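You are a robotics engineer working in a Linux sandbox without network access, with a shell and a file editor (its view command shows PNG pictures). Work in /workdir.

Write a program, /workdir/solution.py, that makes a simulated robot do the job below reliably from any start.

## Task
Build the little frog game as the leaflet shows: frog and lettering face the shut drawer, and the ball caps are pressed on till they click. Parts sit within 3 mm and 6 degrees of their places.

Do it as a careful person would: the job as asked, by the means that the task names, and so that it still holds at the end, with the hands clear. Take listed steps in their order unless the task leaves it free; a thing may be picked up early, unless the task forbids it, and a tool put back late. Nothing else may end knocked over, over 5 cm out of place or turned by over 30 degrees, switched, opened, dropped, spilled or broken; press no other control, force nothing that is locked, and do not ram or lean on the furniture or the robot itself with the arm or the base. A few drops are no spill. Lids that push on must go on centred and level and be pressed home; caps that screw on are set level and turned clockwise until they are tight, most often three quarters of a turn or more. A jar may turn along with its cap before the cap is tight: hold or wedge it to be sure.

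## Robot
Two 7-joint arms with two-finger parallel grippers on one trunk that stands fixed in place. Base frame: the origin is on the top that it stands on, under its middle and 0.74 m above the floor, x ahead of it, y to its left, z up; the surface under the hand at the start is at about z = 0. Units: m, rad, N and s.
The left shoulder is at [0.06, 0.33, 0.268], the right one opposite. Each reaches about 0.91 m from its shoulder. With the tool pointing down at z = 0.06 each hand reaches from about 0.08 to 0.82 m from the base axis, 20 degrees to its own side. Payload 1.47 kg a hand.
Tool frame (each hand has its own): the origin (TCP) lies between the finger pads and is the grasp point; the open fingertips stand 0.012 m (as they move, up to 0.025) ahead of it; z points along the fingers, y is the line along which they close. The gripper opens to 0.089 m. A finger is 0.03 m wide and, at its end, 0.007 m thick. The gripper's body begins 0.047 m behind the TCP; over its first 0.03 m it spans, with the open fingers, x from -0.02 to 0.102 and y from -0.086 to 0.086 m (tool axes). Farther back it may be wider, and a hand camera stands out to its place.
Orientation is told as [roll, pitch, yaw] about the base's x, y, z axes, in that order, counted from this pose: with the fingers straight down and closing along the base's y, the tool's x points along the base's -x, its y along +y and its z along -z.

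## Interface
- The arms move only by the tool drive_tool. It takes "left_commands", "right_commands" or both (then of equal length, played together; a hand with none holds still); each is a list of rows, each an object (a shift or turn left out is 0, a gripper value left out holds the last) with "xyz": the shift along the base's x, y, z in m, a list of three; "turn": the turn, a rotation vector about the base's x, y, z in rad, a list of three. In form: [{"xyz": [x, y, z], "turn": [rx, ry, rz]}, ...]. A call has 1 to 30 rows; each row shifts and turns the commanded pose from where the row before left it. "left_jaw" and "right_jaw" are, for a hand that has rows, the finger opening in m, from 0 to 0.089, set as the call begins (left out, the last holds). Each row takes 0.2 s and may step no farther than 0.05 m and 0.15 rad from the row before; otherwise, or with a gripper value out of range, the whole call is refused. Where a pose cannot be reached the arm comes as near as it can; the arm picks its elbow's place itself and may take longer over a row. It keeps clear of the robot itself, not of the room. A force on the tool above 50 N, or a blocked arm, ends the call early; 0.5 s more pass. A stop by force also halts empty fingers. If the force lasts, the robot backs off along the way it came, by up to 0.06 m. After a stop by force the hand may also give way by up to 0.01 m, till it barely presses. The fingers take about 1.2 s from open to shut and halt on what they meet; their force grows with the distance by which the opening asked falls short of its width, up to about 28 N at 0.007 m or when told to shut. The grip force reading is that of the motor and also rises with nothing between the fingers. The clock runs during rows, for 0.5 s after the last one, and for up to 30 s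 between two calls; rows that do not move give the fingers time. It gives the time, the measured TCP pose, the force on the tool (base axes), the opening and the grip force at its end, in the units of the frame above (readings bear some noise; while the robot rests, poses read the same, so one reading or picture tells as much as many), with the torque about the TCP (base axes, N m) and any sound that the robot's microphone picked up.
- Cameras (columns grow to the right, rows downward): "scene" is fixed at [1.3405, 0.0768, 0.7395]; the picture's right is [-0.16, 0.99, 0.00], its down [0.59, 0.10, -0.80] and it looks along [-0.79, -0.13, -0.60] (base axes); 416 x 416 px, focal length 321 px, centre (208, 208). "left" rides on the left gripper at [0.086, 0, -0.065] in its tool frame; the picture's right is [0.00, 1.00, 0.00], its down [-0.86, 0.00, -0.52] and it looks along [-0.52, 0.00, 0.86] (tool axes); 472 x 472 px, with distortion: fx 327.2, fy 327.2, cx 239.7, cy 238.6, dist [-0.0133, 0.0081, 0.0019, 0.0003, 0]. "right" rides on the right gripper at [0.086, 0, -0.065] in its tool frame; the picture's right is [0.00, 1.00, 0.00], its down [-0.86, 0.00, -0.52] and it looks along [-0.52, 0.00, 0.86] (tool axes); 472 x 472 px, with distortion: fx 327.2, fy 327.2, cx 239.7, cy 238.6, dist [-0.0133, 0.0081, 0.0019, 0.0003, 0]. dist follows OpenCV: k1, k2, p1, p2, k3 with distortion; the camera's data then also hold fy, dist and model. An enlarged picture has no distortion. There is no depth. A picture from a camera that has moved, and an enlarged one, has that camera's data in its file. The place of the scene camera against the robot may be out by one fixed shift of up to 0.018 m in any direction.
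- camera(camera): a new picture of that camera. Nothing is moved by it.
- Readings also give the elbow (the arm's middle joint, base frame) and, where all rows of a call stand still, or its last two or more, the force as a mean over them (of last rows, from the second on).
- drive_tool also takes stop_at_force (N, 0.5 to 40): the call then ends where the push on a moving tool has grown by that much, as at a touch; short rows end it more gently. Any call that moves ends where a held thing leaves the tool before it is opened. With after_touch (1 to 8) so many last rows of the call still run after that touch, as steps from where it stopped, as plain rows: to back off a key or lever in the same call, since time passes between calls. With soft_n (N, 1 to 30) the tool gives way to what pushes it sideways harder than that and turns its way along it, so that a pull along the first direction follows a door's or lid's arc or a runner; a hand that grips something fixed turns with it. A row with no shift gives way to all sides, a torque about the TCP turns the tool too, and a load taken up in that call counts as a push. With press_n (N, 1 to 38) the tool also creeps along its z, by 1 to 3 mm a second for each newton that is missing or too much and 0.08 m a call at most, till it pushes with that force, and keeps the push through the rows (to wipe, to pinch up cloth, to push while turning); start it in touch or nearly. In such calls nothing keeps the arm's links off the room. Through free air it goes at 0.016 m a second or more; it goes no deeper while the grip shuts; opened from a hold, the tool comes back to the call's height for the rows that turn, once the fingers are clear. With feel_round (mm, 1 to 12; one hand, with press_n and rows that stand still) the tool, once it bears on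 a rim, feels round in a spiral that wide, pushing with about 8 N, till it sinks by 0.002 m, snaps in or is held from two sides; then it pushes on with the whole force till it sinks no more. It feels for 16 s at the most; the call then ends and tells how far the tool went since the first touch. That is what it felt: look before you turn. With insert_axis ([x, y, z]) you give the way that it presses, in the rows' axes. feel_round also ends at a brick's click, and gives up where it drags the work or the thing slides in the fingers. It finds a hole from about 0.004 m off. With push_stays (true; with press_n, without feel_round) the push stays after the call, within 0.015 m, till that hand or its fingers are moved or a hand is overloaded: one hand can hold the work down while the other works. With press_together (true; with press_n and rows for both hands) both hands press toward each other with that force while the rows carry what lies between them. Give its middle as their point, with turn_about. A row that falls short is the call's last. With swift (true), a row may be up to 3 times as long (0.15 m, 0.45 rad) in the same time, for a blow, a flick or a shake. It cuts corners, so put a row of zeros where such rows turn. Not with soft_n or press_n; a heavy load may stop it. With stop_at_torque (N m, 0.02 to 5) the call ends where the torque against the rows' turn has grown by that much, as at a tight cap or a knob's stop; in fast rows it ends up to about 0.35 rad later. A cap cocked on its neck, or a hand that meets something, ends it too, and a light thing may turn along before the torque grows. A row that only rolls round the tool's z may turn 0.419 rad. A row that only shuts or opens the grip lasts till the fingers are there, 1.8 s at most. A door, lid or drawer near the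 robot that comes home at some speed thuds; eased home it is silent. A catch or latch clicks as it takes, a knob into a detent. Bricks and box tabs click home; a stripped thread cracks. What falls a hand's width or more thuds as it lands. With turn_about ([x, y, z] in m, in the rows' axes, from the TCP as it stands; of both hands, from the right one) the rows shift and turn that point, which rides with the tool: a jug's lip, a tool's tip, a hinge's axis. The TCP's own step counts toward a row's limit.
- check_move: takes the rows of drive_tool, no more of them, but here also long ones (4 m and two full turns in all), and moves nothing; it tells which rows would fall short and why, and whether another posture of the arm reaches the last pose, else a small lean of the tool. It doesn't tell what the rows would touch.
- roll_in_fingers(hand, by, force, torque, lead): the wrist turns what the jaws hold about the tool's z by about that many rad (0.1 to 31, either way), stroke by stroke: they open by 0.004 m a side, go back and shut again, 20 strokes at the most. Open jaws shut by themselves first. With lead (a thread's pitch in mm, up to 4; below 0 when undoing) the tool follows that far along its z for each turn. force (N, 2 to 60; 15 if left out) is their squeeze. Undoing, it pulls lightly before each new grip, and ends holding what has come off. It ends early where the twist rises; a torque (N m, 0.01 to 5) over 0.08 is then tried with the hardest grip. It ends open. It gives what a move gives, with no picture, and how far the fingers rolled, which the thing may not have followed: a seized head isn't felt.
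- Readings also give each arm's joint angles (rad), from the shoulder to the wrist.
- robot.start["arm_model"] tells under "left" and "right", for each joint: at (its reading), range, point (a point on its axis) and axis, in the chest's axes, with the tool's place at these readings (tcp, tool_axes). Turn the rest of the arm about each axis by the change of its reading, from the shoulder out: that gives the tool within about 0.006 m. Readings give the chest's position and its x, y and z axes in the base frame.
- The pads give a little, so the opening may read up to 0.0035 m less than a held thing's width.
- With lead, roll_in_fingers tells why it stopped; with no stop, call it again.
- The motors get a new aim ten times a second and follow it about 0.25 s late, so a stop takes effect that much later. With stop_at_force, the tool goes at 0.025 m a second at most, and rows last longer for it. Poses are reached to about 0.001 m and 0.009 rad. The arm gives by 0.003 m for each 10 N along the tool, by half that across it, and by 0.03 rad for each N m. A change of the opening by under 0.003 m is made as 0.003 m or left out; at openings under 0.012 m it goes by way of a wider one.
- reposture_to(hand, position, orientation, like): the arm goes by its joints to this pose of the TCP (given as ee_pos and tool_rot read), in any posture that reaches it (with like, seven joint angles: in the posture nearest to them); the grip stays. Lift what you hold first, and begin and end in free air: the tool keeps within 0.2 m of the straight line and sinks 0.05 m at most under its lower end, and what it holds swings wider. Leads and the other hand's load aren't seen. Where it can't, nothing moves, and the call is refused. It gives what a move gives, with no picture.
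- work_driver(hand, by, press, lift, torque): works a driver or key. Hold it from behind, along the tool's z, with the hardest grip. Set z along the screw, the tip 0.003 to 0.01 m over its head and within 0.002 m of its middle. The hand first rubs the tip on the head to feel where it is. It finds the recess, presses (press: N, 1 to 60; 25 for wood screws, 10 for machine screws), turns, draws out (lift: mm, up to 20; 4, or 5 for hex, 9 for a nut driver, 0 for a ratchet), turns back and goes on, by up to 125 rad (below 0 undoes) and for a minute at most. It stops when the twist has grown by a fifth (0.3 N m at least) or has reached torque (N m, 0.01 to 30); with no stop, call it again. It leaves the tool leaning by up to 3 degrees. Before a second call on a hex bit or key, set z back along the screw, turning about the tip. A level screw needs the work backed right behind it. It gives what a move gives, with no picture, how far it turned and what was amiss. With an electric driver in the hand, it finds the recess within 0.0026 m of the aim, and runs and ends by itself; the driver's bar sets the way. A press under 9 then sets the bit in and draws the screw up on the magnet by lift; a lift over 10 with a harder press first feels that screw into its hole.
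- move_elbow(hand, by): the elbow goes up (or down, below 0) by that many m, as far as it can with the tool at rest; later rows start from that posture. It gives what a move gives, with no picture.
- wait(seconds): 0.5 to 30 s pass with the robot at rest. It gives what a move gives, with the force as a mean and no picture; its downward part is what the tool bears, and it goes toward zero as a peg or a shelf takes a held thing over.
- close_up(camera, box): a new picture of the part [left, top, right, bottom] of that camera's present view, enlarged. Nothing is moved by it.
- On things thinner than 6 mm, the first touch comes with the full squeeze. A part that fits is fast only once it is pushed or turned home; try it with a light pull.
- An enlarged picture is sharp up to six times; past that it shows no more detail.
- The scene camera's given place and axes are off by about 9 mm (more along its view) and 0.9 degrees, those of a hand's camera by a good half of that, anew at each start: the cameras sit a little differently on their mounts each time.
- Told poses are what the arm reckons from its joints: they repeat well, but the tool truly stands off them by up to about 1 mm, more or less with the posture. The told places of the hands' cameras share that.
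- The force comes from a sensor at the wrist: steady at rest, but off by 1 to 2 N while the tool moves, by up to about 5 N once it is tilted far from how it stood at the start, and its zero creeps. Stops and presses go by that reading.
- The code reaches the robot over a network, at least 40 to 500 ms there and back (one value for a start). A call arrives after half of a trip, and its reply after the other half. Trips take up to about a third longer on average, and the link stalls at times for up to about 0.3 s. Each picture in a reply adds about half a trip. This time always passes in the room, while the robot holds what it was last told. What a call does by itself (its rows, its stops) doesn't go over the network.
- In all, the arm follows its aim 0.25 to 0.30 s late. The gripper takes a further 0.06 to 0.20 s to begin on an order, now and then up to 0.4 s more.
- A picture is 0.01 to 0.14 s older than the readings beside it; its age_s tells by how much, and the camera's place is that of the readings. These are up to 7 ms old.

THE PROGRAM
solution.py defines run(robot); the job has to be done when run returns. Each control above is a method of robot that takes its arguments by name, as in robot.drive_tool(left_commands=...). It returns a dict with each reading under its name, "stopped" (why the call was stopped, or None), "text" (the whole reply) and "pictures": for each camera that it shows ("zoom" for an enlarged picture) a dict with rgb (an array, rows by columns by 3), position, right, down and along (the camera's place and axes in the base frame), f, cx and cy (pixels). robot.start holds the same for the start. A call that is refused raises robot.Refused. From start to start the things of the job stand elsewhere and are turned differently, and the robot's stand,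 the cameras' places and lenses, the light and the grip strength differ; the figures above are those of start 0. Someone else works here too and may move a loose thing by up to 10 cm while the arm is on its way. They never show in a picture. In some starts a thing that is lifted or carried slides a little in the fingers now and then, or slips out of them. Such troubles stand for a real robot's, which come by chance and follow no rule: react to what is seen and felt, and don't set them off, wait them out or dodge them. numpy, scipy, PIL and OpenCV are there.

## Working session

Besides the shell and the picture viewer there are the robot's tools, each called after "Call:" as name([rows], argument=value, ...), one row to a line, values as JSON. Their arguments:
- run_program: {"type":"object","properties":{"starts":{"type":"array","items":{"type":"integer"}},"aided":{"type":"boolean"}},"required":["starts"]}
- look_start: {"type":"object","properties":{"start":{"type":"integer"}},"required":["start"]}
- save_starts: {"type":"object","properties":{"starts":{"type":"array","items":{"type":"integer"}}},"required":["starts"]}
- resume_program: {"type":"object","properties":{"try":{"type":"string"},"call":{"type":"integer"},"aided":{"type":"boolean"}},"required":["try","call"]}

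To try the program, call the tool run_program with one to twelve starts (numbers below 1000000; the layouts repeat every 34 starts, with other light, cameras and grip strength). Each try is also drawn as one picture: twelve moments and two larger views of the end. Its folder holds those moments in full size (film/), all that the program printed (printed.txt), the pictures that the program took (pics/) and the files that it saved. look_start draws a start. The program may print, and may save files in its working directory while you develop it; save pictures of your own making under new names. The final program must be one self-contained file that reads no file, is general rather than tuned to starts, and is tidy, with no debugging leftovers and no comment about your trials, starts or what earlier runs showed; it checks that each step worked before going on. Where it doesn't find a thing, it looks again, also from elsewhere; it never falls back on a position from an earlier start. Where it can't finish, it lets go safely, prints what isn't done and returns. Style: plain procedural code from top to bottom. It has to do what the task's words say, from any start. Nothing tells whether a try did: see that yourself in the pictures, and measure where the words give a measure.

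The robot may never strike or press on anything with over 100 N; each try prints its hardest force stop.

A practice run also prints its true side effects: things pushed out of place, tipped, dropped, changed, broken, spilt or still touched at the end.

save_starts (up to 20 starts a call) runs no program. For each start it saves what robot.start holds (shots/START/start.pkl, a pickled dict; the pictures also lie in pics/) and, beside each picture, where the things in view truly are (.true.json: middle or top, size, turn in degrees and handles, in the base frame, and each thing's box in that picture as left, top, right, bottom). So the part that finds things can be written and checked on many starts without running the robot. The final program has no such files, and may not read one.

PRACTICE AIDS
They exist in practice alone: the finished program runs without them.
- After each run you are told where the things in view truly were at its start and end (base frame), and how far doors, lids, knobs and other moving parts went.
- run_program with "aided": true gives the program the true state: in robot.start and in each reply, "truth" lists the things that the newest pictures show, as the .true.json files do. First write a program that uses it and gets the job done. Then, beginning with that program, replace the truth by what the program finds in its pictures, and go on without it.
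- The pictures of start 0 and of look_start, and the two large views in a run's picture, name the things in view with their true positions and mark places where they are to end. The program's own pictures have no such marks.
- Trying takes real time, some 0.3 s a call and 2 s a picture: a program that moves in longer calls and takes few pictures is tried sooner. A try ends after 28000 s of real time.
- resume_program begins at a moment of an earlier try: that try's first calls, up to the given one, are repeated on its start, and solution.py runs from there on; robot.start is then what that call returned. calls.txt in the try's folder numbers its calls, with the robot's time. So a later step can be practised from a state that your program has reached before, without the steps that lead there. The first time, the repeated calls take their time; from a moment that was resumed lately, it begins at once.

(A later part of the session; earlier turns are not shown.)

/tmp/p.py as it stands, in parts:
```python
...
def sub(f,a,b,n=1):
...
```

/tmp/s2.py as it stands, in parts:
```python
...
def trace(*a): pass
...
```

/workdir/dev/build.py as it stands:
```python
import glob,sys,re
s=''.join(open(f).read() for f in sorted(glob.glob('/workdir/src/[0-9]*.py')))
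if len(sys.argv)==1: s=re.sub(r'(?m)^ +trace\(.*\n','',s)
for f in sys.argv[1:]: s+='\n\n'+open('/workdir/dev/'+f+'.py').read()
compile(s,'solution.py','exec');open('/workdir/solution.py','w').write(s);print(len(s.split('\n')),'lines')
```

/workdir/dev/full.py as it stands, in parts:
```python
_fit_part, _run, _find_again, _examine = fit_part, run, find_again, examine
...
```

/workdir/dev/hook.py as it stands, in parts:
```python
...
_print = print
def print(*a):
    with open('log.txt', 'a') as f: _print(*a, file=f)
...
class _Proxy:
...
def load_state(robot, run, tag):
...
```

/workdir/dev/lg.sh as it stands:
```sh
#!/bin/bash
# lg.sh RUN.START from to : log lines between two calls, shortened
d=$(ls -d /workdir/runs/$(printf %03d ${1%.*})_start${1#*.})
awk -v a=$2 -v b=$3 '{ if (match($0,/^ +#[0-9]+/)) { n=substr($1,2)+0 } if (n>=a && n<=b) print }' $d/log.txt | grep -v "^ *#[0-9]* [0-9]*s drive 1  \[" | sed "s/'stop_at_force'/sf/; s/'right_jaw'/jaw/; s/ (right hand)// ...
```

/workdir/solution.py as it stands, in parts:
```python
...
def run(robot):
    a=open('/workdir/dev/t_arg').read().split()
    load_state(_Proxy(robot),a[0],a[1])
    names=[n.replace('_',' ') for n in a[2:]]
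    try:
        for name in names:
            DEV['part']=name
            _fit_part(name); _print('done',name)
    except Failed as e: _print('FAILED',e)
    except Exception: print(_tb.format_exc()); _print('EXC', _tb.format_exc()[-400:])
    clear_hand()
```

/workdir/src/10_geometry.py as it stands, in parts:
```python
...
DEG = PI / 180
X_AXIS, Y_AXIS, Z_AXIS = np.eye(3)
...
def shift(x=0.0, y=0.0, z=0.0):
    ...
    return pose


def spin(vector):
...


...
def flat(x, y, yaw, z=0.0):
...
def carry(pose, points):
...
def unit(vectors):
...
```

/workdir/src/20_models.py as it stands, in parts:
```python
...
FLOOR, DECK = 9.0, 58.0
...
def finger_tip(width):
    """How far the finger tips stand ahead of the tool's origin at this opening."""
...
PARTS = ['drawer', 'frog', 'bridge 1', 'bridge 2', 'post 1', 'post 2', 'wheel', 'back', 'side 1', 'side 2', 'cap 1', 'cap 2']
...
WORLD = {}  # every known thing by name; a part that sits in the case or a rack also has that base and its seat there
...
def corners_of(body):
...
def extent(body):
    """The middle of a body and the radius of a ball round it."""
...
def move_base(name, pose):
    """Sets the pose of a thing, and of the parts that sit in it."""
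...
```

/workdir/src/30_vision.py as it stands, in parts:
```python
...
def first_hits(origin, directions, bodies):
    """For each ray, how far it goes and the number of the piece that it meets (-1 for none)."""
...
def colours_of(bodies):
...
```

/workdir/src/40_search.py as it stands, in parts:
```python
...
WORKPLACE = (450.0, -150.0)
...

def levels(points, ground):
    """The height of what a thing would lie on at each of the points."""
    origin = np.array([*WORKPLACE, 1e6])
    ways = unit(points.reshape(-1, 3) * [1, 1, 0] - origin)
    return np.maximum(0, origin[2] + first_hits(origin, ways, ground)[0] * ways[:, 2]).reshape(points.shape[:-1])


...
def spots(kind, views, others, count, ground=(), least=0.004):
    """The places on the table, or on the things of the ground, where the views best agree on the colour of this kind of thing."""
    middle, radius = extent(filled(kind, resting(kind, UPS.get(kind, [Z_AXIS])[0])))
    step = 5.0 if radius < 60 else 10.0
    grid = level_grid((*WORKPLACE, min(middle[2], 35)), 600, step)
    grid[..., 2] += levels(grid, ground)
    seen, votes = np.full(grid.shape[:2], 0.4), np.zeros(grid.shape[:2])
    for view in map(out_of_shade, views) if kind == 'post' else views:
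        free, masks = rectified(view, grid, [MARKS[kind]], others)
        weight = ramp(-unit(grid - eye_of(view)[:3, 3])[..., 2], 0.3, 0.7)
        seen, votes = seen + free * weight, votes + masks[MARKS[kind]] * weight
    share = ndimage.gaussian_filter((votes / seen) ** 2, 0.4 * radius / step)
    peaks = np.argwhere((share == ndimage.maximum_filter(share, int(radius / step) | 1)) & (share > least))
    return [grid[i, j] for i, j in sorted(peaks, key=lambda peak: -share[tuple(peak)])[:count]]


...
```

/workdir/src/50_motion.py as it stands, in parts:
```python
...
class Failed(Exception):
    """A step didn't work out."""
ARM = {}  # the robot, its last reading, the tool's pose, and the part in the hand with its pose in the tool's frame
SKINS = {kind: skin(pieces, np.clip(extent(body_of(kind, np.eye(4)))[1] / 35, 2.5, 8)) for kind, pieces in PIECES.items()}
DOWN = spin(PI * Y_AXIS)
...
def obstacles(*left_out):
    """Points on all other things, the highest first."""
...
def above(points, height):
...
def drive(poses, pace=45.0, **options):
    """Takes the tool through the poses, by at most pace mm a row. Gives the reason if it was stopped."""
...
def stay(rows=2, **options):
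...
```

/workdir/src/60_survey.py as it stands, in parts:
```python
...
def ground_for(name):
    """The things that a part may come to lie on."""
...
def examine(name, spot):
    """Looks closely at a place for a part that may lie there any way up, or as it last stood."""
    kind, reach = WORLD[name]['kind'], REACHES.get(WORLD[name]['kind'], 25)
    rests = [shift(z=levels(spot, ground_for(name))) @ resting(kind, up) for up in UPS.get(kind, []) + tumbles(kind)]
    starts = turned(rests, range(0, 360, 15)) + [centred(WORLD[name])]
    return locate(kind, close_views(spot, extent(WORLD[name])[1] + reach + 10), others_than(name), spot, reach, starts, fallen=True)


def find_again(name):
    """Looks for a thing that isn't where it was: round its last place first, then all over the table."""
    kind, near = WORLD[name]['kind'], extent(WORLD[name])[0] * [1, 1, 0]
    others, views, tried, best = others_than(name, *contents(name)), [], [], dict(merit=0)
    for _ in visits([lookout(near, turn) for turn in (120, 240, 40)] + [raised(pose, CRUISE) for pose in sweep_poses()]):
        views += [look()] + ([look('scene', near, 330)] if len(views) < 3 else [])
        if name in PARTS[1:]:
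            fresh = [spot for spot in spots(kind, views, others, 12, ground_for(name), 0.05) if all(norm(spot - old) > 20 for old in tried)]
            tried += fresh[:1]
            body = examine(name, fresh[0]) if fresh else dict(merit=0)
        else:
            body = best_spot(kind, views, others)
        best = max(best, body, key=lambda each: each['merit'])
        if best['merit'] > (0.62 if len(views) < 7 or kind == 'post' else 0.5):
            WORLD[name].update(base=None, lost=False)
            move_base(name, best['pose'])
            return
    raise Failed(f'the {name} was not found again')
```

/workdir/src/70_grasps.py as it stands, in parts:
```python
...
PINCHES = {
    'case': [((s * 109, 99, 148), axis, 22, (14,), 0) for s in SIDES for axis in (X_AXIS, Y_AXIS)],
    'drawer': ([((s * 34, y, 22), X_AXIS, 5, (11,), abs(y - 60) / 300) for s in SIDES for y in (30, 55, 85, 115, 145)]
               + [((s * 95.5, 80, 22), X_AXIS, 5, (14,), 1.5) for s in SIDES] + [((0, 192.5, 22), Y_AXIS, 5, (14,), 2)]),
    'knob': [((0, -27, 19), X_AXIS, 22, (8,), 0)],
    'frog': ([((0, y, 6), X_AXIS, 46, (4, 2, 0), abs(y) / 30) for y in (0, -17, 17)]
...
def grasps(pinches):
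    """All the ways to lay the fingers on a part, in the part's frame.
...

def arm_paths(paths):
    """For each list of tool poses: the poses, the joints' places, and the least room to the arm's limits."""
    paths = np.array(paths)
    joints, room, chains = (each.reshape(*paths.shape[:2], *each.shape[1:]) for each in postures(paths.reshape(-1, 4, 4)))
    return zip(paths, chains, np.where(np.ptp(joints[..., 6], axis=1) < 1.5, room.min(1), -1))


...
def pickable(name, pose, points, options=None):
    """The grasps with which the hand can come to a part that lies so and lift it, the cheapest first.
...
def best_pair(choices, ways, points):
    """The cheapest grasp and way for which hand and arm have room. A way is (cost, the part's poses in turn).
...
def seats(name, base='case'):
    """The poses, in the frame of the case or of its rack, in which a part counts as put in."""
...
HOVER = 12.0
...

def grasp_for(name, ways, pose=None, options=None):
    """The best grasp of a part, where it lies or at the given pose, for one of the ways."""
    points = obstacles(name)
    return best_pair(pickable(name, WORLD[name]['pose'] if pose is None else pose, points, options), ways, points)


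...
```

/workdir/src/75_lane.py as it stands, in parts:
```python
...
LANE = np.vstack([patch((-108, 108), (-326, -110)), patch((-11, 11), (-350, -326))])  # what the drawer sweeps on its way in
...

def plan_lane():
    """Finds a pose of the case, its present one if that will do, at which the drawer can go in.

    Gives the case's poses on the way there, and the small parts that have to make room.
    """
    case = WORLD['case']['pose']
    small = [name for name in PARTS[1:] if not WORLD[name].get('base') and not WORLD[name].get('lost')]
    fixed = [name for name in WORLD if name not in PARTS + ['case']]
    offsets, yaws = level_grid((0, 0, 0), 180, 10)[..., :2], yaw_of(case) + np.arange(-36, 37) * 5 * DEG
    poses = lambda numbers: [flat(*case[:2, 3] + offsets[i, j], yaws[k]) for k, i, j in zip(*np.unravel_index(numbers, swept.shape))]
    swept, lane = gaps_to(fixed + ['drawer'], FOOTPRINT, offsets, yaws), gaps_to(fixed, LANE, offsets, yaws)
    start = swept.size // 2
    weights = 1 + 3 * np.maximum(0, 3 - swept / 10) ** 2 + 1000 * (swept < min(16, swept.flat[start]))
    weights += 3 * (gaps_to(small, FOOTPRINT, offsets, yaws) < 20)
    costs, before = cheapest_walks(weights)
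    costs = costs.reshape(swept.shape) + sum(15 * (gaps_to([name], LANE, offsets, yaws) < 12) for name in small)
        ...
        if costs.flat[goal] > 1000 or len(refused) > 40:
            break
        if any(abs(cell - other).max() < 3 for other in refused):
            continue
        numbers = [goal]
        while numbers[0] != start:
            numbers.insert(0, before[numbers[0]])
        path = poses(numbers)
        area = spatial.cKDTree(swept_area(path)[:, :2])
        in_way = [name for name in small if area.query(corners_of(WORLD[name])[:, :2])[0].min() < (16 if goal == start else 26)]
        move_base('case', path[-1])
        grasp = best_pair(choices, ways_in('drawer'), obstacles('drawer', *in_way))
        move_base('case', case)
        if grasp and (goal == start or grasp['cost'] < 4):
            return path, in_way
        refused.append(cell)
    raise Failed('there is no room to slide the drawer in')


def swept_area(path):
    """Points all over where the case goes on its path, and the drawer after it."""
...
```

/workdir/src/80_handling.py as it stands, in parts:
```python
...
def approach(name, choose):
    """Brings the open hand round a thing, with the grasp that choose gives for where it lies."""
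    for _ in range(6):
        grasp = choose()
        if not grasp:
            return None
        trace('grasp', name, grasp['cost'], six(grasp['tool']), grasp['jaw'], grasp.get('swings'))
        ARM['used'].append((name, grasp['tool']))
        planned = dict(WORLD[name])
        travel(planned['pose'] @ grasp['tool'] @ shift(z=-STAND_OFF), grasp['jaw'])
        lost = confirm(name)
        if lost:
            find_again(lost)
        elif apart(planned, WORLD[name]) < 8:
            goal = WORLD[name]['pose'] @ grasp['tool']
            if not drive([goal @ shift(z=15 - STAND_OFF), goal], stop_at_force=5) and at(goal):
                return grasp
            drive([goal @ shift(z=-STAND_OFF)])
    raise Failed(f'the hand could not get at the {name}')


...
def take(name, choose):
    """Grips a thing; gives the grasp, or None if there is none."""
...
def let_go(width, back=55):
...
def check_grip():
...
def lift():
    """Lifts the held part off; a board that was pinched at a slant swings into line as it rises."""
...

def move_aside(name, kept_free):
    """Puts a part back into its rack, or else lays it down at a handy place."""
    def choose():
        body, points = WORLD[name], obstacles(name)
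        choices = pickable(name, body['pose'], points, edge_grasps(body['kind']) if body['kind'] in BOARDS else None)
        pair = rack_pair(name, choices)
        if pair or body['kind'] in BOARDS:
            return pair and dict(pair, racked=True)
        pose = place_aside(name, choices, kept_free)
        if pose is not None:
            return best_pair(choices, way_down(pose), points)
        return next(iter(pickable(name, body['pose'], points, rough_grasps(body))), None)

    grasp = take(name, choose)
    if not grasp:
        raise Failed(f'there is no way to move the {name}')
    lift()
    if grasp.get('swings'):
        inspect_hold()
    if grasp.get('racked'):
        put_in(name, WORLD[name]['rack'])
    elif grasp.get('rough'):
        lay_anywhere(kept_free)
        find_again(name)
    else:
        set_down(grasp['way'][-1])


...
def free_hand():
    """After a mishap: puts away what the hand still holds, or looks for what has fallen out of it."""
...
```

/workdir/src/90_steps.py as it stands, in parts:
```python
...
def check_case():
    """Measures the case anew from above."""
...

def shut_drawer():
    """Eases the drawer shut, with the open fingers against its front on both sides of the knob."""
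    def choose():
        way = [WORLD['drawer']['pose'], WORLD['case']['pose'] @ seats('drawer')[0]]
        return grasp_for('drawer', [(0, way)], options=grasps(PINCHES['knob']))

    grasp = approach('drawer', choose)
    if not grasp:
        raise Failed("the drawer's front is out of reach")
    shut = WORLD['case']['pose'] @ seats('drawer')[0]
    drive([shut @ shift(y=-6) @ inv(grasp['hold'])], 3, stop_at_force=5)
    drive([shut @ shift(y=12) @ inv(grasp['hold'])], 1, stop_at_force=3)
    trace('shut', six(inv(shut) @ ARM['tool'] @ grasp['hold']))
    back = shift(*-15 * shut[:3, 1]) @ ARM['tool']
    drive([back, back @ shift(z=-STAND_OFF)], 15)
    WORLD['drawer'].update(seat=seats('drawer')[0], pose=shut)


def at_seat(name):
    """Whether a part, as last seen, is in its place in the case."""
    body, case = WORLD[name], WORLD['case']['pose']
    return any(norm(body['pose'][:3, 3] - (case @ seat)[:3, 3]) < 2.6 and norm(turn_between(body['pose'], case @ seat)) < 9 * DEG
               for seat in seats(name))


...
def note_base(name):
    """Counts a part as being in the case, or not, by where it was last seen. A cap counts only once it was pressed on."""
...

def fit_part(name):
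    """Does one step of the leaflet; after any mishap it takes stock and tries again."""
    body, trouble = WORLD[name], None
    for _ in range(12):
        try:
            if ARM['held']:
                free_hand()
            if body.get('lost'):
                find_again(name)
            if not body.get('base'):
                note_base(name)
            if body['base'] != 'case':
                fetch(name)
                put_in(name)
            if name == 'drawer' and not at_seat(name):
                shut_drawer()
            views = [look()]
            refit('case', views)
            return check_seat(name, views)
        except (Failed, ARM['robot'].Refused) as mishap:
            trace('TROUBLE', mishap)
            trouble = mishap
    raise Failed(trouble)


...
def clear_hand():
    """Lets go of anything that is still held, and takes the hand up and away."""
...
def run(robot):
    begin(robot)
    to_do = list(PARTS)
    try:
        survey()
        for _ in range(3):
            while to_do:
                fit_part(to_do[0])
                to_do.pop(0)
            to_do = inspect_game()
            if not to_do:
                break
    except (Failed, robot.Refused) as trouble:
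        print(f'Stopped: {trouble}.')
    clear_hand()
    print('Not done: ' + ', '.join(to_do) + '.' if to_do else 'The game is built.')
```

```bash
cd /workdir; cat dev/cover.py; cat dev/views.py; for s in 201 202 203 206 211; do grep -h "TRUTH\|DROP \|AGAIN found\|STATE fallen" runs/038_start$s/log.txt | cut -c1-170; echo; done
```

```text
exec(open('/workdir/dev/off.py').read())
def stable(kind):
    ps=PIECES[kind];vol=np.array([spatial.ConvexHull(p['corners']).volume for p in ps]);c=sum(v*p['middle'] for v,p in zip(vol,ps))/vol.sum()
    pts=corners_of(body_of(kind,np.eye(4)));h=spatial.ConvexHull(pts);out=[]
    for s,e in zip(h.simplices,h.equations):
        d=-(e[:3]@c+e[3]);q=c+d*e[:3];A=np.vstack([pts[s].T,np.ones(3)]);w=np.linalg.lstsq(A,np.r_[q,1],rcond=None)[0]
        if w.min()>-1e-6 and all(-e[:3]@o[0]<.97 for o in out): out.append((-e[:3],d))
    return out
if __name__=='__main__' and len(sys.argv)==1:
    for k in ('frog','bridge','post','wheel'): print(k,[(u.round(2).tolist(),round(d,1)) for u,d in stable(k)])
else:
  rng=np.random.default_rng(int(sys.argv[3]) if len(sys.argv)>3 else 0)
  name=sys.argv[1].replace('_',' ');kind=name.split()[0]
  ups={'cap':[X_AXIS],'post':[X_AXIS,Y_AXIS],'bridge':[Y_AXIS],'wheel':[Z_AXIS]}.get(kind) or [u for u,d in stable(kind) if u[2]<.95]
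  for it in range(int(sys.argv[2])):
    n=int(rng.integers(34));world_from_truth(n)
    for k,b in list(WORLD.items()):
        if b['kind'] in('post','bridge','back','side'):
            r='peg rack' if b['kind'] in('post','bridge') else 'board rack';st=inv(WORLD[r]['pose'])@b['pose'];b.update(base=r,seat=st,rack=r,slot=st)
    try: f=f'/tmp/lane{n}.pkl';path,inway=pickle.load(open(f,'rb'))
    except Exception: path,inway=plan_lane();pickle.dump((path,inway),open(f,'wb'))
    for k in inway:
        if k!=name: WORLD[k]['lost']=True
    for k in PARTS[:PARTS.index(name)]: WORLD[k].update(base='case',seat=seats(k)[0],lost=False)
    move_base('case',path[-1]);a=WORLD[name]['pose'][:3,3];b=(path[-1]@seats(name)[0])[:3,3];WORLD[name]['base']=None
    pts=obstacles(name);tree=spatial.cKDTree(pts)
    while 1:
        p=a+(b-a)*rng.uniform(0,1)+rng.normal(0,50,3);p[2]=0;up=ups[rng.integers(len(ups))];lv=levels(p,ground_for(name))
        pose=flat(p[0],p[1],rng.uniform(0,7),lv)@resting(kind,up);sk=carry(pose,SKINS[kind])
        if lv<60 and tree.query(sk[sk[:,2]>lv+4])[0].min()>3 and np.ptp(levels(sk,ground_for(name)))<1: break
    gap=spatial.cKDTree(pts[pts[:,2]>lv+3]).query(sk)[0].min()
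    WORLD[name]['pose']=pose;t=time.time();ch=pickable(name,pose,pts);g=best_pair(ch,ways_in(name),pts);res='direct %.1f w%g'%(g['cost'],g['width']) if g else None
    if not g:
        g=rack_pair(name,ch);res='rack %.1f w%g'%(g['cost'],g['width']) if g else None
    if not g:
        q=place_aside(name,ch,corners_of(WORLD['case']));res='NONE' if q is None else 'aside up %s then %s'%(q[2,:3].round(1),bool(grasp_for(name,ways_in(name),q)))
    print(n,name,'up',up.round(1),'lv %.0f gap %.0f r %.0f n %d'%(lv,gap,norm(p[:2]-ARM['shoulder'][:2]),len(ch)),res,'%.0fs'%(time.time()-t),flush=True)
exec(open('/workdir/dev/off.py').read())
# views.py RUN cols size n n n ... (a-b ranges) : saved views with the world model of that moment drawn if size ends in m
run=sys.argv[1];cols=int(sys.argv[2]);model=sys.argv[3].endswith('m');size=int(sys.argv[3].rstrip('m'));ns=[]
for a in sys.argv[4:]: ns+=list(range(int(a.split('-')[0]),int(a.split('-')[-1])+1))
ims=[]
for n in ns:
    v=vload(run,n,True);bs=[]
    if model:
        bs=[b for k,b in WORLD.items() if k!=ARM['held'] and k!='robot']
        if ARM['held']: bs.append(dict(WORLD[ARM['held']],pose=ARM['tool']@ARM['hold']))
    ims.append(draw(v,bs,size=size,txt='%d #%d'%(n,v['d']['call'])))
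sheet(ims,cols)
  * DROP cap 1 19 47 [ 525.7 -335.4   91.2]
  * TRUTH cap 1 ['[ 500. -250.   13.] yaw -154.0 tilt 90', '[ 587. -183.   13.] yaw -76.0 tilt 90']
  * AGAIN found cap 1 [ 508.6 -266.7   12.   -46.3  -83.2  -53.8] moved [ 8.9 34.3]
  * TRUTH cap 1 ['[ 500. -250.   13.] yaw -154.0 tilt 90', '[ 587. -183.   13.] yaw -76.0 tilt 90']
=== STATE fallen_cap1 call 238
  * DROP cap 2 16 30 [ 376.7 -109.3  256.9]
  * TRUTH cap 2 ['[ 348. -129.   71.] yaw -134.0 tilt 90', '[ 500. -250.   13.] yaw -154.0 tilt 90']
  * AGAIN found cap 2 [ 335.5 -117.6   71.4  102.5  -21.1   87.3] moved [ -3.5 -10.8]
  * TRUTH cap 2 ['[ 348. -129.   71.] yaw -134.0 tilt 90', '[ 500. -250.   13.] yaw -154.0 tilt 90']
=== STATE fallen_cap2 call 266

  * DROP cap 1 6 29 [ 466.3 -224.5  153.5]
  * TRUTH cap 1 ['[ 480. -262.   18.] yaw 179.0 tilt 0', '[ 495. -314.   13.] yaw -27.0 tilt 90']
  * AGAIN found cap 1 [ 479.1 -262.8   -1.1    0.    -0.     1.6] moved [ -1.4 -31.9]
  * TRUTH cap 1 ['[ 480. -262.   18.] yaw 179.0 tilt 0', '[ 495. -314.   13.] yaw -27.0 tilt 90']
=== STATE fallen_cap1 call 301
  * DROP cap 2 13 22 [ 593.1 -172.3  211.4]
  * TRUTH cap 2 ['[ 480. -262.   18.] yaw 179.0 tilt 0', '[ 597. -489.   13.] yaw -19.0 tilt 90']
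  * AGAIN found cap 2 [ 602.6 -472.6   11.2   52.2  -80.2   59. ] moved [  14.1 -325.6]
  * TRUTH cap 2 ['[ 480. -262.   18.] yaw 179.0 tilt 0', '[ 597. -489.   13.] yaw -19.0 tilt 90']
=== STATE fallen_cap2 call 330

  * DROP cap 1 2 24 [ 616.5 -349.1   92.4]
  * TRUTH cap 1 ['[ 622. -285.   13.] yaw 170.0 tilt 90', '[ 657. -425.   13.] yaw -51.0 tilt 90']
  * AGAIN found cap 1 [ 625.5 -266.5   11.8   64.2  -72.    59.4] moved [35.9 98.8]
  * TRUTH cap 1 ['[ 622. -285.   13.] yaw 170.0 tilt 90', '[ 657. -425.   13.] yaw -51.0 tilt 90']
=== STATE fallen_cap1 call 319
  * DROP cap 2 14 28 [ 452.2 -148.9  212.5]
  * TRUTH cap 2 ['[ 386. -159.   30.] yaw -125.0 tilt 175', '[ 622. -285.   13.] yaw 170.0 tilt 90']
  * TRUTH cap 2 ['[ 386. -159.   30.] yaw -125.0 tilt 175', '[ 622. -285.   13.] yaw 170.0 tilt 90']
=== STATE fallen_cap2 call 378

  * AGAIN found cap 1 [ 447.    39.3   34.7    0.2 -179.     0.9] moved [-99.5 -18.4]
  * DROP cap 1 5 18 [463.6  31.2 220.7]
  * TRUTH cap 1 ['[ 733. -410.   13.] yaw 25.0 tilt 90', '[641.  56.  13.] yaw 71.0 tilt 90']
  * AGAIN found cap 1 [625.1  60.4  11.5 117.4 -21.8 118. ] moved [143.4  71.9]
  * TRUTH cap 1 ['[ 733. -410.   13.] yaw 25.0 tilt 90', '[641.  56.  13.] yaw 71.0 tilt 90']
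=== STATE fallen_cap1 call 279
  * DROP cap 2 18 30 [538.3 -83.5 182.7]
  * TRUTH cap 2 ['[482. -87.  30.] yaw -34.0 tilt 180', '[641.  56.  13.] yaw 71.0 tilt 90']
  * AGAIN found cap 2 [482.  -91.   33.5  -8.  -13.8 -46.6] moved [-20.3 -25.1]
  * TRUTH cap 2 ['[482. -87.  30.] yaw -34.0 tilt 180', '[641.  56.  13.] yaw 71.0 tilt 90']
=== STATE fallen_cap2 call 314

  * DROP cap 1 1 21 [ 559.6 -400.7   85.8]
  * TRUTH cap 1 ['[ 554. -353.   13.] yaw 179.0 tilt 90', '[ 808. -377.   13.] yaw -138.0 tilt 90']
  * AGAIN found cap 1 [ 554.7 -337.4   12.5   69.   -69.4   67.5] moved [ 9.9 81. ]
  * TRUTH cap 1 ['[ 554. -353.   13.] yaw 179.0 tilt 90', '[ 808. -377.   13.] yaw -138.0 tilt 90']
=== STATE fallen_cap1 call 326
  * DROP cap 2 9 33 [ 672.9 -167.6  153.4]
  * TRUTH cap 2 ['[ 554. -353.   13.] yaw 179.0 tilt 90', '[ 580. -279.   13.] yaw 150.0 tilt 90']
  * AGAIN found cap 2 [ 571.  -296.2   12.6  -92.   -50.9  -89.1] moved [ -59.5 -191.1]
  * TRUTH cap 2 ['[ 554. -353.   13.] yaw 179.0 tilt 90', '[ 580. -279.   13.] yaw 150.0 tilt 90']
=== STATE fallen_cap2 call 352
```

```bash
cd /workdir; cp -r src backup/src_v2d; python - <<'EOF'
exec(open('/tmp/p.py').read())
sub('70_grasps.py','''def arm_paths(paths):''','''def touches(body):
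    """Ways to bring the shut finger tips, flat or with an edge, just over the top of a part; they are planned like grasps."""
    points = carry(body['pose'], SKINS[body['kind']])
    top, found = np.r_[points[points[:, 2] > points[:, 2].max() - 2.5, :2].mean(0), points[:, 2].max() + 4], []
    for yaw, pitch, roll, aside in itertools.product(range(0, 360, 15), (0, -20, 20, -35, 35), (0, -20, 20), (0, -11, 11)):
        turn = flat(0, 0, yaw * DEG) @ DOWN @ spin(pitch * DEG * Y_AXIS) @ spin(roll * DEG * X_AXIS)
        lowest_edge = -np.sign(turn[2, :2].round(3)) * (14, 6)
        if not (pitch and aside):
            tool = inv(body['pose']) @ shift(*top) @ turn @ shift(aside - lowest_edge[0], -lowest_edge[1], -finger_tip(0))
            found.append(dict(cost=abs(aside) / 30 + (abs(pitch) + abs(roll)) / 40, tool=tool, span=0, hold=inv(tool), width=0))
    return found


def arm_paths(paths):''')
sub('70_grasps.py','''def grasp_for(name, ways''','''def ways_out(name):
    """Short level ways along which a part can slide on what it lies on; the more room at the end, the cheaper."""
    body, ground, ways = WORLD[name], ground_for(name), []
    own, middle = carry(body['pose'], SKINS[body['kind']]), extent(body)[0]
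    points = above(obstacles(name), own[:, 2].min() + 5)
    tree = spatial.cKDTree(points)
    for yaw, length in itertools.product(np.arange(0, 360, 15) * DEG, (15, 25, 40)):
        moves = np.outer(np.linspace(0, length, 5), (np.cos(yaw), np.sin(yaw), 0))
        gaps = [tree.query(own + move)[0].min() for move in moves]
        heights, colours = footing(middle + moves, ground)
        if min(gaps) > min(gaps[0], 4) - 1 and heights.max() < heights[0] + 3:
            room = (norm((points - middle - moves[-1])[:, :2], axis=1) - (points[:, 2] - middle[2]) / 8).min()
            cost = 2 * ('hole' in colours[1:]) + (np.ptp(heights) > 3) + norm((middle + moves[-1])[:2] - WORKPLACE) / 150 - min(room, 70) / 10
            ways.append((cost, [shift(*move) @ body['pose'] for move in moves[::2]]))
    return ways


def grasp_for(name, ways''')
sub('40_search.py','''def levels(points, ground):
    """The height of what a thing would lie on at each of the points."""
    origin = np.array([*WORKPLACE, 1e6])
    ways = unit(points.reshape(-1, 3) * [1, 1, 0] - origin)
    return np.maximum(0, origin[2] + first_hits(origin, ways, ground)[0] * ways[:, 2]).reshape(points.shape[:-1])
''','''def footing(points, ground):
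    """The height and the colour of what a thing would lie on at each of the points."""
    origin = np.array([*WORKPLACE, 1e6])
    ways = unit(points.reshape(-1, 3) * [1, 1, 0] - origin)
    reach, which = first_hits(origin, ways, ground)
    return np.maximum(0, origin[2] + reach * ways[:, 2]).reshape(points.shape[:-1]), colours_of(ground)[which]
''')
sub('40_search.py','levels(grid, ground)','footing(grid, ground)[0]')
sub('60_survey.py','levels(spot, ground_for(name))','footing(spot, ground_for(name))[0]')
sub('60_survey.py','''            WORLD[name].update(base=None, lost=False)
            move_base(name, best['pose'])
            return
''','''            WORLD[name].update(base=None, lost=False, searches=0)
            move_base(name, best['pose'])
            return
    WORLD[name].update(lost=name in PARTS, searches=WORLD[name].get('searches', 0) + 1)
''')
sub('80_handling.py','''    if not grasp:
        raise Failed(f'there is no way to move the {name}')
    lift()''','''    if not grasp:
        return drag(name)
    lift()''')
sub('80_handling.py','''def move_aside(name, kept_free):''','''def drag(name):
    """Draws a part that the fingers can't get round toward more room, with their tips on its top."""
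    def choose():
        points = obstacles(name)
        choices = pickable(name, WORLD[name]['pose'], points, touches(WORLD[name]))
        return best_pair([dict(touch, jaw=0) for touch in choices], ways_out(name), points)

    touch = approach(name, choose)
    if not touch:
        raise Failed(f'there is no way to move the {name}')
    move, push = touch['way'][-1] @ inv(touch['way'][0]), dict(press_n=max(1, 5 + ARM['force'][2]), insert_axis=[0, 0, -1])
    trace('drag', move[:3, 3])
    stay(6, **push)
    drive([move @ ARM['tool']], 2.5, stop_at_force=12, **push)
    let_go(0)
    WORLD[name]['pose'] = move @ WORLD[name]['pose']
    find_again(name)


def move_aside(name, kept_free):''')
sub('90_steps.py','''def shut_drawer():''','''def knob_grasp(way):
    return grasp_for('drawer', [(0, [WORLD['drawer']['pose']] + way)], options=grasps(PINCHES['knob']))


def shut_drawer():''')
sub('90_steps.py','''    def choose():
        way = [WORLD['drawer']['pose'], WORLD['case']['pose'] @ seats('drawer')[0]]
        return grasp_for('drawer', [(0, way)], options=grasps(PINCHES['knob']))

    grasp = approach('drawer', choose)
''','''    grasp = approach('drawer', lambda: knob_grasp([WORLD['case']['pose'] @ seats('drawer')[0]]))
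''')
sub('90_steps.py','''def at_seat(name):''','''def open_drawer():
    """Draws the drawer right out by its knob and sets it on the table; where it catches, it is eased to and fro."""
    def way_out():
        return [WORLD['case']['pose'] @ shift(0, -305 - HOVER, height) for height in (FLOOR, 0)]

    for name in lying_in(carry(WORLD['case']['pose'], LANE), 16):
        move_aside(name, carry(WORLD['case']['pose'], LANE))
    if not take('drawer', lambda: knob_grasp(way_out())):
        raise Failed("the drawer's knob is out of reach")
    out, down = (pose @ inv(ARM['hold']) for pose in way_out())
    for force in (4, 4, 6, 6, 9, 9):
        if not drive([out], 2.5, stop_at_force=force):
            drive([down], 2.5, stop_at_force=4)
            break
        check_grip()
        drive([shift(*12 * WORLD['case']['pose'][:3, 1]) @ ARM['tool']], 2.5, stop_at_force=4)
    let_go(ARM['grasp']['jaw'])
    check_case()
    find_again('drawer')
    note_base('drawer')


def at_seat(name):''')
sub('90_steps.py','''def fit_part(name):
    """Does one step of the leaflet; after any mishap it takes stock and tries again."""
    body, trouble = WORLD[name], None
    for _ in range(12):
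        try:
            if ARM['held']:
                free_hand()
            if body.get('lost'):
                find_again(name)
            if not body.get('base'):
                note_base(name)
            if body['base'] != 'case':''','''def fell_through(name):
    """Whether a part may have gone through a hole of the deck: it was seen down there, or isn't seen anywhere."""
    body = WORLD[name]
    corners = carry(inv(WORLD['case']['pose']), corners_of(body))
    sunk = abs(corners.mean(0)[:2]).max() < 100 and corners[:, 2].min() < DECK - 16
    return body['kind'] in ('cap', 'post') and (body.get('searches') == 1 if body.get('lost') else sunk)


def take_stock(name):
    """Frees the hand and makes sure of where a part is. The drawer is taken out for one that may lie in it."""
    body = WORLD[name]
    if ARM['held']:
        free_hand()
    if WORLD['drawer'].get('base') and fell_through(name):
        open_drawer()
        body.update(lost=True, pose=shift(*extent(WORLD['drawer'])[0]))
    if body.get('lost'):
        find_again(name)
    if not body.get('base'):
        note_base(name)


def fit_part(name):
    """Does one step of the leaflet; after any mishap it takes stock and tries again."""
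    body, trouble = WORLD[name], None
    for _ in range(12):
        if body.get('searches', 0) > 2:
            break
        try:
            take_stock(name)
            if body['base'] != 'case':''')
sub('90_steps.py','''    print('Not done: ' + ', '.join(to_do) + '.' if to_do else 'The game is built.')''','''    undone = [name for name in PARTS if name in to_do or not at_seat(name)]
    print('Not done: ' + ', '.join(undone) + '.' if undone else 'The game is built.')''')
sub('75_lane.py','''def plan_lane():''','''def loose_parts():
    return [name for name in PARTS[1:] if not WORLD[name].get('base') and not WORLD[name].get('lost')]


def lying_in(area, margin):
    """The loose parts that lie within the margin of any of these points."""
    tree = spatial.cKDTree(area[:, :2])
    return [name for name in loose_parts() if tree.query(corners_of(WORLD[name])[:, :2])[0].min() < margin]


def plan_lane():''')
sub('75_lane.py','''    case = WORLD['case']['pose']
    small = [name for name in PARTS[1:] if not WORLD[name].get('base') and not WORLD[name].get('lost')]
''','''    case, small = WORLD['case']['pose'], loose_parts()
''')
sub('75_lane.py','''        area = spatial.cKDTree(swept_area(path)[:, :2])
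        in_way = [name for name in small if area.query(corners_of(WORLD[name])[:, :2])[0].min() < (16 if goal == start else 26)]
''','''        in_way = lying_in(swept_area(path), 16 if goal == start else 26)
''')
EOF
cat > dev/t.py <<'EOF'
def run(robot):
    a=open('/workdir/dev/t_arg').read().split()
    load_state(_Proxy(robot),a[0],a[1])
    try:
        for name in [n.replace('_',' ') for n in a[2:]]:
            if '=' in name or '(' in name: exec(name.replace(' ','_').replace('~',' ')); continue
            _fit_part(name); _print('done',name)
    except Failed as e: _print('FAILED',e)
    except Exception: print(_tb.format_exc()); _print('EXC', _tb.format_exc()[-400:])
    clear_hand()
EOF
echo "38.206 fallen_cap2 cap_2 drawer" > dev/t_arg; python dev/build.py hook full t
```

```text
2271 lines
```

Call:
resume_program(try="038_start206", call=314, aided=true)

```text
start 206: the program ran to its end; ended at 1033 s after 94 calls; force stops 0; side effects: none; picture: runs/041_start206/film.png
truly, at the start (base frame, m): game case middle [0.388, -0.096, 0.089], turned 50.0 degrees; back board middle [0.138, 0.074, 0.07], turned 135.0 degrees; side board middle [0.173, 0.11, 0.053], turned 135.0 degrees; side board middle [0.209, 0.145, 0.053], turned 135.0 degrees; frog middle [0.569, -0.401, 0.033], turned 25.0 degrees; mill post middle [0.368, 0.163, 0.03], turned 135.0 degrees; bridge middle [0.283, 0.247, 0.033], turned -135.0 degrees; mill post middle [0.332, 0.198, 0.03], turned 135.0 degrees; bridge middle [0.23, 0.301, 0.033], turned -135.0 degrees; mill wheel middle [0.613, 0.016, 0.015], turned 116.0 degrees; score drawer middle [0.689, -0.212, 0.019], turned 122.0 degrees; ball cap middle [0.733, -0.41, 0.013], turned 25.0 degrees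; ball cap middle [0.49, -0.259, 0.013], turned 148.0 degrees; leaflet middle [0.373, -0.52, 0.133], turned 129.0 degrees
truly, at the end (base frame, m): game case middle [0.388, -0.096, 0.089], turned 50.0 degrees; back board middle [0.313, -0.032, 0.124], turned 50.0 degrees; side board middle [0.318, -0.179, 0.107], turned 140.0 degrees; side board middle [0.458, -0.012, 0.107], turned 140.0 degrees; frog middle [0.388, -0.097, 0.091], turned 50.0 degrees; mill post middle [0.421, -0.157, 0.072], turned 50.0 degrees; bridge middle [0.343, -0.146, 0.075], turned -130.0 degrees; mill post middle [0.454, -0.116, 0.072], turned 50.0 degrees; bridge middle [0.43, -0.042, 0.075], turned 50.0 degrees; mill wheel middle [0.437, -0.137, 0.088], turned 50.0 degrees; score drawer middle [0.41, -0.114, 0.027], turned 50.0 degrees; ball cap middle [0.382, 0.053, 0.186], turned 122.0 degrees; ball cap middle [0.641, 0.056, 0.013], turned 71.0 degrees; leaflet middle [0.373, -0.52, 0.133], turned 129.0 degrees
done cap 2
done drawer
```

```bash
cd /workdir; dev/lg.sh 41.206 0 999 "view" | uniq | head -150
```

```text
 * grasp drawer -0.0 [0. -27. 36. 127.3 -127.3 0. ] 36 None
 #315 792s drive 15 {jaw: 0.036} [493.8 -183.5 227.5] F [-0.9 0.4 0.3] w 35.5 j [0. 1.] 
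 #316 797s drive 3 {sf: 10, jaw: 0.036} [493.2 -183.9 115. ] F [-0.6 0.5 -0.1] w 35.5 j [0. 1.] 
 * refit case right 0.92 124 [0.3 -0. -0.3 0.1 -0. -0.1]
 * confirm drawer 0.91 [0.1 0. -0.1 -0. 0. -0. ]
 #318 801s drive 3 {sf: 5} [493.8 -183.5 44.6] F [-0.4 0.2 0.1] w 35.5 j [0. 1.] 
 #319 803s drive 2 {jaw: 0.0} [493.6 -183.6 44.3] F [-0.4 0. 0.4] w 21.6 j [0. 1.] 
 #321 810s drive 30 {sf: 4} [550.3 -231.5 44.1] F [-0.9 0.7 -0.3] w 21.6 j [-0.1 0.9] 
 #322 817s drive 30 {sf: 4} [607.7 -279.8 44. ] F [-0.6 1. 0.1] w 21.6 j [-0.1 0.8] 
 #323 822s drive 23 {sf: 4} [651.4 -316.7 44.2] F [-0.8 0.8 0. ] w 21.6 j [-0.1 0.7] 
 #324 824s drive 4 {sf: 4} [651.7 -317.1 36.1] F [-0.3 0.2 -0.1] w 21.6 j [-0.1 0.7] 
 #325 825s drive 2 {jaw: 0.036} [651.7 -317.1 36. ] F [-0.5 0.4 0. ] w 36.0 j [-0.1 0.7] 
 #327 829s drive 4 {sf: 15} [652.1 -317.1 90.8] F [-0.4 0.4 -0.1] w 36.0 j [-0.1 0.7] 
 #328 832s drive 12 {jaw: 0.089} [477.3 -103.2 309.4] F [-0.4 0.4 0.3] w 88.7 j [0.1 0.6] 
 * refit case right 0.74 167 [-0.1 -0.2 0. 0. -0. 0. ]
 * refit case right 0.74 167 [-0. 0.1 -0. -0. -0. -0. ]
 * AGAIN drawer
=== STATE again332 call 332
 #333 837s drive 7 {jaw: 0.089} [621.3 -314.8 310.6] F [-0.5 0.3 -0.2] w 88.7 j [-0.1 0.9] 
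 * AGAIN found drawer [631.8 -300.9 0. -0. -0. 50. ] moved [0.1 -0.2]
 * AGAIN cap 2
=== STATE again335 call 335
 #338 841s drive 9 {jaw: 0.089} [593.8 -284.8 309.6] F [-0.2 0.4 0.3] w 88.7 j [-0.2 1.9] 
 #340 846s drive 17 {jaw: 0.089} [692.3 -182.1 309.2] F [-0.7 0.2 -0.2] w 88.7 j [0.1 0. ] 
 #342 850s drive 17 {jaw: 0.089} [557.1 -132.6 311.5] F [-0.5 0.4 -0.2] w 88.7 j [0.5 -1.9] 
 * AGAIN examined [620. -200. 16.5] 0.93 0.94
 * AGAIN found cap 2 [609.2 -186. 16.7 99.8 -46.4 100.1] moved [44.3 60.4]
 * grasp cap 2 1.14 [17.3 6. 17.5 -69.3 -69.3 69.3] 49 None
 #345 865s drive 30 {jaw: 0.049} [603. -189.3 245.4] F [-0.7 0.2 -0.1] w 48.8 j [0.1 1.6] 
 #346 868s drive 8 {jaw: 0.049} [614.2 -204.8 227.2] F [0. 0.2 0.2] w 48.8 j [-0.1 2.6] 
 #347 873s drive 4 {sf: 10, jaw: 0.049} [614.3 -205.4 103.8] F [-0.7 0.4 0.1] w 48.8 j [-0.1 2.6] 
 * confirm cap 2 0.95 0.95 [0.1 0. 0.2 -0.2 0. 0. ]
 #349 877s drive 3 {sf: 5} [615.2 -203.3 33.7] F [-0.7 0.2 0.1] w 48.8 j [-0.1 2.5] 
 #350 879s drive 2 {jaw: 0.0} [615.2 -203.4 33.6] F [-0.6 0.4 0.1] w 34.8 j [-0.1 2.5] 
 #352 881s drive 1 {sf: 15} [615.4 -203.1 58.9] F [-0.6 0.4 0. ] w 34.8 j [-0.1 2.5] 
 #353 890s drive 30 [638.7 -420.2 85.1] F [-0.5 0.6 -0.2] w 34.8 j [0.4 -0.7] 
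 #354 892s drive 8 [630. -482.6 87.8] F [-0.6 0.4 -0.4] w 34.8 j [0.5 -1.6] 
 #355 893s move_ 0 {'hand': 'right', 'by': 0.3} [629.9 -482.5 87.7] F [-0.7 0.3 -0.1] w 34.8 j [0.4 -1.7] 
 #356 895s drive 1 {sf: 10} [629.4 -481.7 60.2] F [-0.7 0.4 -0.2] w 34.8 j [0.4 -1.6] 
 #357 896s move_ 0 {'hand': 'right', 'by': 0.3} [629.5 -481.8 60.6] F [-0.6 0.3 -0.1] w 34.8 j [0.4 -1.6] 
 * hold 1 0.79 [0.9 -0.2 1. 0.1 0.1 -0.1]
 #359 900s drive 14 {sf: 3} [629.4 -482.5 30.2] F [-1. 0.4 0.5] w 34.3 j [0.4 -1.6] stopped in row 14: FORCE
 * follow [-0.8 0.5 0.1 -0. 0.2 0. ]
 #360 902s drive 2 {jaw: 0.049} [629.4 -482.5 30.2] F [-0.7 0.4 -0.3] w 49.1 j [0.4 -1.6] 
 #362 905s drive 4 {sf: 15} [629.3 -482.5 85.4] F [-0.6 0. -0.2] w 49.1 j [0.4 -1.7] 
 * grasp cap 2 2.39 [17.7 0. 28.9 -0. -105. -0. ] 39 None
 #363 913s drive 30 {jaw: 0.039} [607.3 -488. 240.9] F [-0.5 0.2 0.1] w 39.3 j [0. 1.4] 
 #364 916s drive 12 {jaw: 0.039} [598.9 -490.3 241.7] F [-0.8 0.4 -0.1] w 39.3 j [-0.1 2.7] 
 #365 922s drive 4 {sf: 10, jaw: 0.039} [599.6 -488.1 97.1] F [-0.6 0.2 0.1] w 39.3 j [-0. 2.7] 
 * confirm cap 2 0.94 0.93 [-0.1 -1. -1.2 0.4 0. 0. ]
 #367 926s drive 3 {sf: 5} [619.9 -489.1 30.1] F [-0.6 0.3 0.2] w 39.3 j [-0. 2.6] 
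 #368 928s drive 2 {jaw: 0.0} [619.6 -490.3 30. ] F [-0.8 0.3 0.1] w 24.5 j [-0. 2.6] 
 #370 931s drive 1 {sf: 15} [619. -489.6 54.5] F [-0.7 0.5 0.1] w 24.5 j [-0. 2.7] 
 #371 938s drive 30 [399.4 33.4 251.6] F [-0.6 0.3 -0.3] w 24.5 j [0.4 2.4] 
 #372 939s drive 2 [368.8 64.4 250.9] F [-0.6 0.5 -0.2] w 24.5 j [0.4 2.4] 
 #373 940s move_ 0 {'hand': 'right', 'by': 0.3} [369.1 64. 250.9] F [-0.5 0.4 -0.2] w 24.5 j [0.4 2.4] 
 #374 942s drive 1 {sf: 10} [368.3 64. 217.3] F [-0.6 0.4 0.1] w 24.5 j [0.4 2.4] 
 #375 943s move_ 0 {'hand': 'right', 'by': 0.3} [368.3 64. 217.7] F [-0.7 0.5 0. ] w 24.5 j [0.4 2.4] 
 * refit case right 0.85 107 [-0.3 -0.2 0.2 -0. 0. 0. ]
 * refit case scene 0.88 52 [0.3 0. -0. -0. 0. 0. ]
 * hold 2 0.78 [0.5 -0.1 -0.4 -0. 0.2 -0.1]
 #378 947s drive 11 {sf: 5} [368.9 63.8 196.5] F [-1.8 -0.2 4.7] w 24.5 j [0.4 2.5] 
 * follow [-0.1 -0.3 -0.6 -0.1 0.1 -0. ]
 #379 949s drive 8 {'press_n': 12, 'insert_axis': [0, 0, -1]} [368.5 63.9 195.6] F [-4. -2.5 12.8] w 24.5 j [0.4 2.5] HEARD snap
 * pressed -1.42 snap
 #380 951s drive 2 {jaw: 0.033} [368.4 63.9 195.5] F [-0.6 0.5 0. ] w 33.7 j [0.4 2.5] 
 #382 955s drive 4 {sf: 15} [328.1 97.8 203.5] F [-0.5 0.2 -0.3] w 33.7 j [0.4 2.5] 
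 * refit case right 0.84 128 [0. -0.3 0.1 -0. -0. -0. ]
 * seat cap 2 1 0.93 127 [0.5 0. -0.1 0. 0. 0. ]
 * lane 1 [0. -0. 0. 0. 0. -0.] []
 * grasp drawer 0.22 [-34. 30. 35.6 127.3 -127.3 0. ] 19 None
 #384 972s drive 19 {jaw: 0.019} [586.1 -305.5 240.4] F [-0.7 0.7 0.1] w 18.4 j [0.1 0.8] 
 #385 978s drive 4 {sf: 10, jaw: 0.019} [585.9 -307.1 105.5] F [-0.5 0.6 -0.4] w 18.4 j [0.1 0.8] 
 * confirm drawer 0.93 0.95 [0. -0.3 0.1 0. -0. -0.1]
 #387 982s drive 3 {sf: 5} [586.5 -306. 35.5] F [-0.4 0.5 -0.1] w 18.4 j [0.1 0.8] 
 #388 984s drive 2 {jaw: 0.0} [586.5 -305.8 35.5] F [-1.1 0.3 0.6] w 4.8 j [0.1 0.8] 
 #390 987s drive 1 {sf: 15} [586.5 -306.4 60.8] F [-0.7 0.6 -2.2] w 4.8 j [0.1 0.8] 
 * refit case scene 0.89 193 [0.5 0.1 0. -0. -0. -0. ]
 * hold 2 0.94 [0.5 -0.4 0.2 -0.1 -0.2 -0. ]
 #394 996s drive 30 {sf: 4} [529.3 -260. 45.7] F [-0.6 0.2 -2.3] w 4.8 j [0.2 0.9] 
 #395 999s drive 30 {sf: 4} [509.2 -242.9 46.8] F [-2.5 1.7 0.8] w 4.8 j [0.2 0.9] stopped in row 13: FORCE
 * follow [0.3 -52.7 1.1 0.2 -0.3 -0. ]
 #396 1000s drive 2 {jaw: 0.013} [509.9 -243.7 45.8] F [-0.4 0.3 -0.3] w 12.8 j [0.2 0.9] 
 #398 1004s drive 4 {sf: 15} [509.6 -243.5 100.8] F [-0.5 0.5 -0.2] w 12.8 j [0.2 0.9] 
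 * grasp drawer -0.0 [0. -27. 36. 127.3 -127.3 0. ] 36 None
 #399 1006s drive 5 {jaw: 0.036} [575.7 -254.9 240.1] F [-0.9 0.5 -0.5] w 36.0 j [0.2 0.9] 
 #400 1012s drive 4 {sf: 10, jaw: 0.036} [575.5 -253.3 115.5] F [-0.8 0.5 -0.4] w 36.0 j [0.1 0.9] 
 * refit case right 0.81 32 [0.2 0.3 -0.4 0.1 -0. 0. ]
 * confirm drawer 0.75 [-0.1 -7.4 -1.1 0.6 0.1 -0. ]
 #402 1016s drive 3 {sf: 5} [581.6 -258.3 43.1] F [-0.5 0.3 -0.4] w 36.0 j [0.1 0.9] 
 #403 1023s drive 30 {sf: 5} [513.1 -201.3 43.2] F [0. -0.7 -0.1] w 36.0 j [0.2 1. ] 
 #404 1025s drive 7 {sf: 5} [496.9 -188.2 43.6] F [0.1 -0.5 0. ] w 36.0 j [0.2 1.1] 
 #405 1028s drive 18 {sf: 3} [489.9 -181.7 44.3] F [0.5 -0.6 -0.4] w 36.0 j [0.2 1.1] stopped in row 14: FORCE
 * shut [-0.1 4.2 -0.5 0. -0.1 0. ]
 #406 1030s drive 7 [501. -191.3 113.9] F [-0.3 0.2 -0.7] w 36.0 j [0.2 1. ] 
 * refit case right 0.92 113 [-0. 0.4 -0.3 0.1 -0. 0. ]
 * seat drawer 1 0.89 105 [0.1 -0.2 -0.1 0. 0. 0. ]
 #408 1033s drive 6 [500.6 -191.3 325.2] F [-0.5 0.4 -0.1] w 36.0 j [0.2 1. ] 
```

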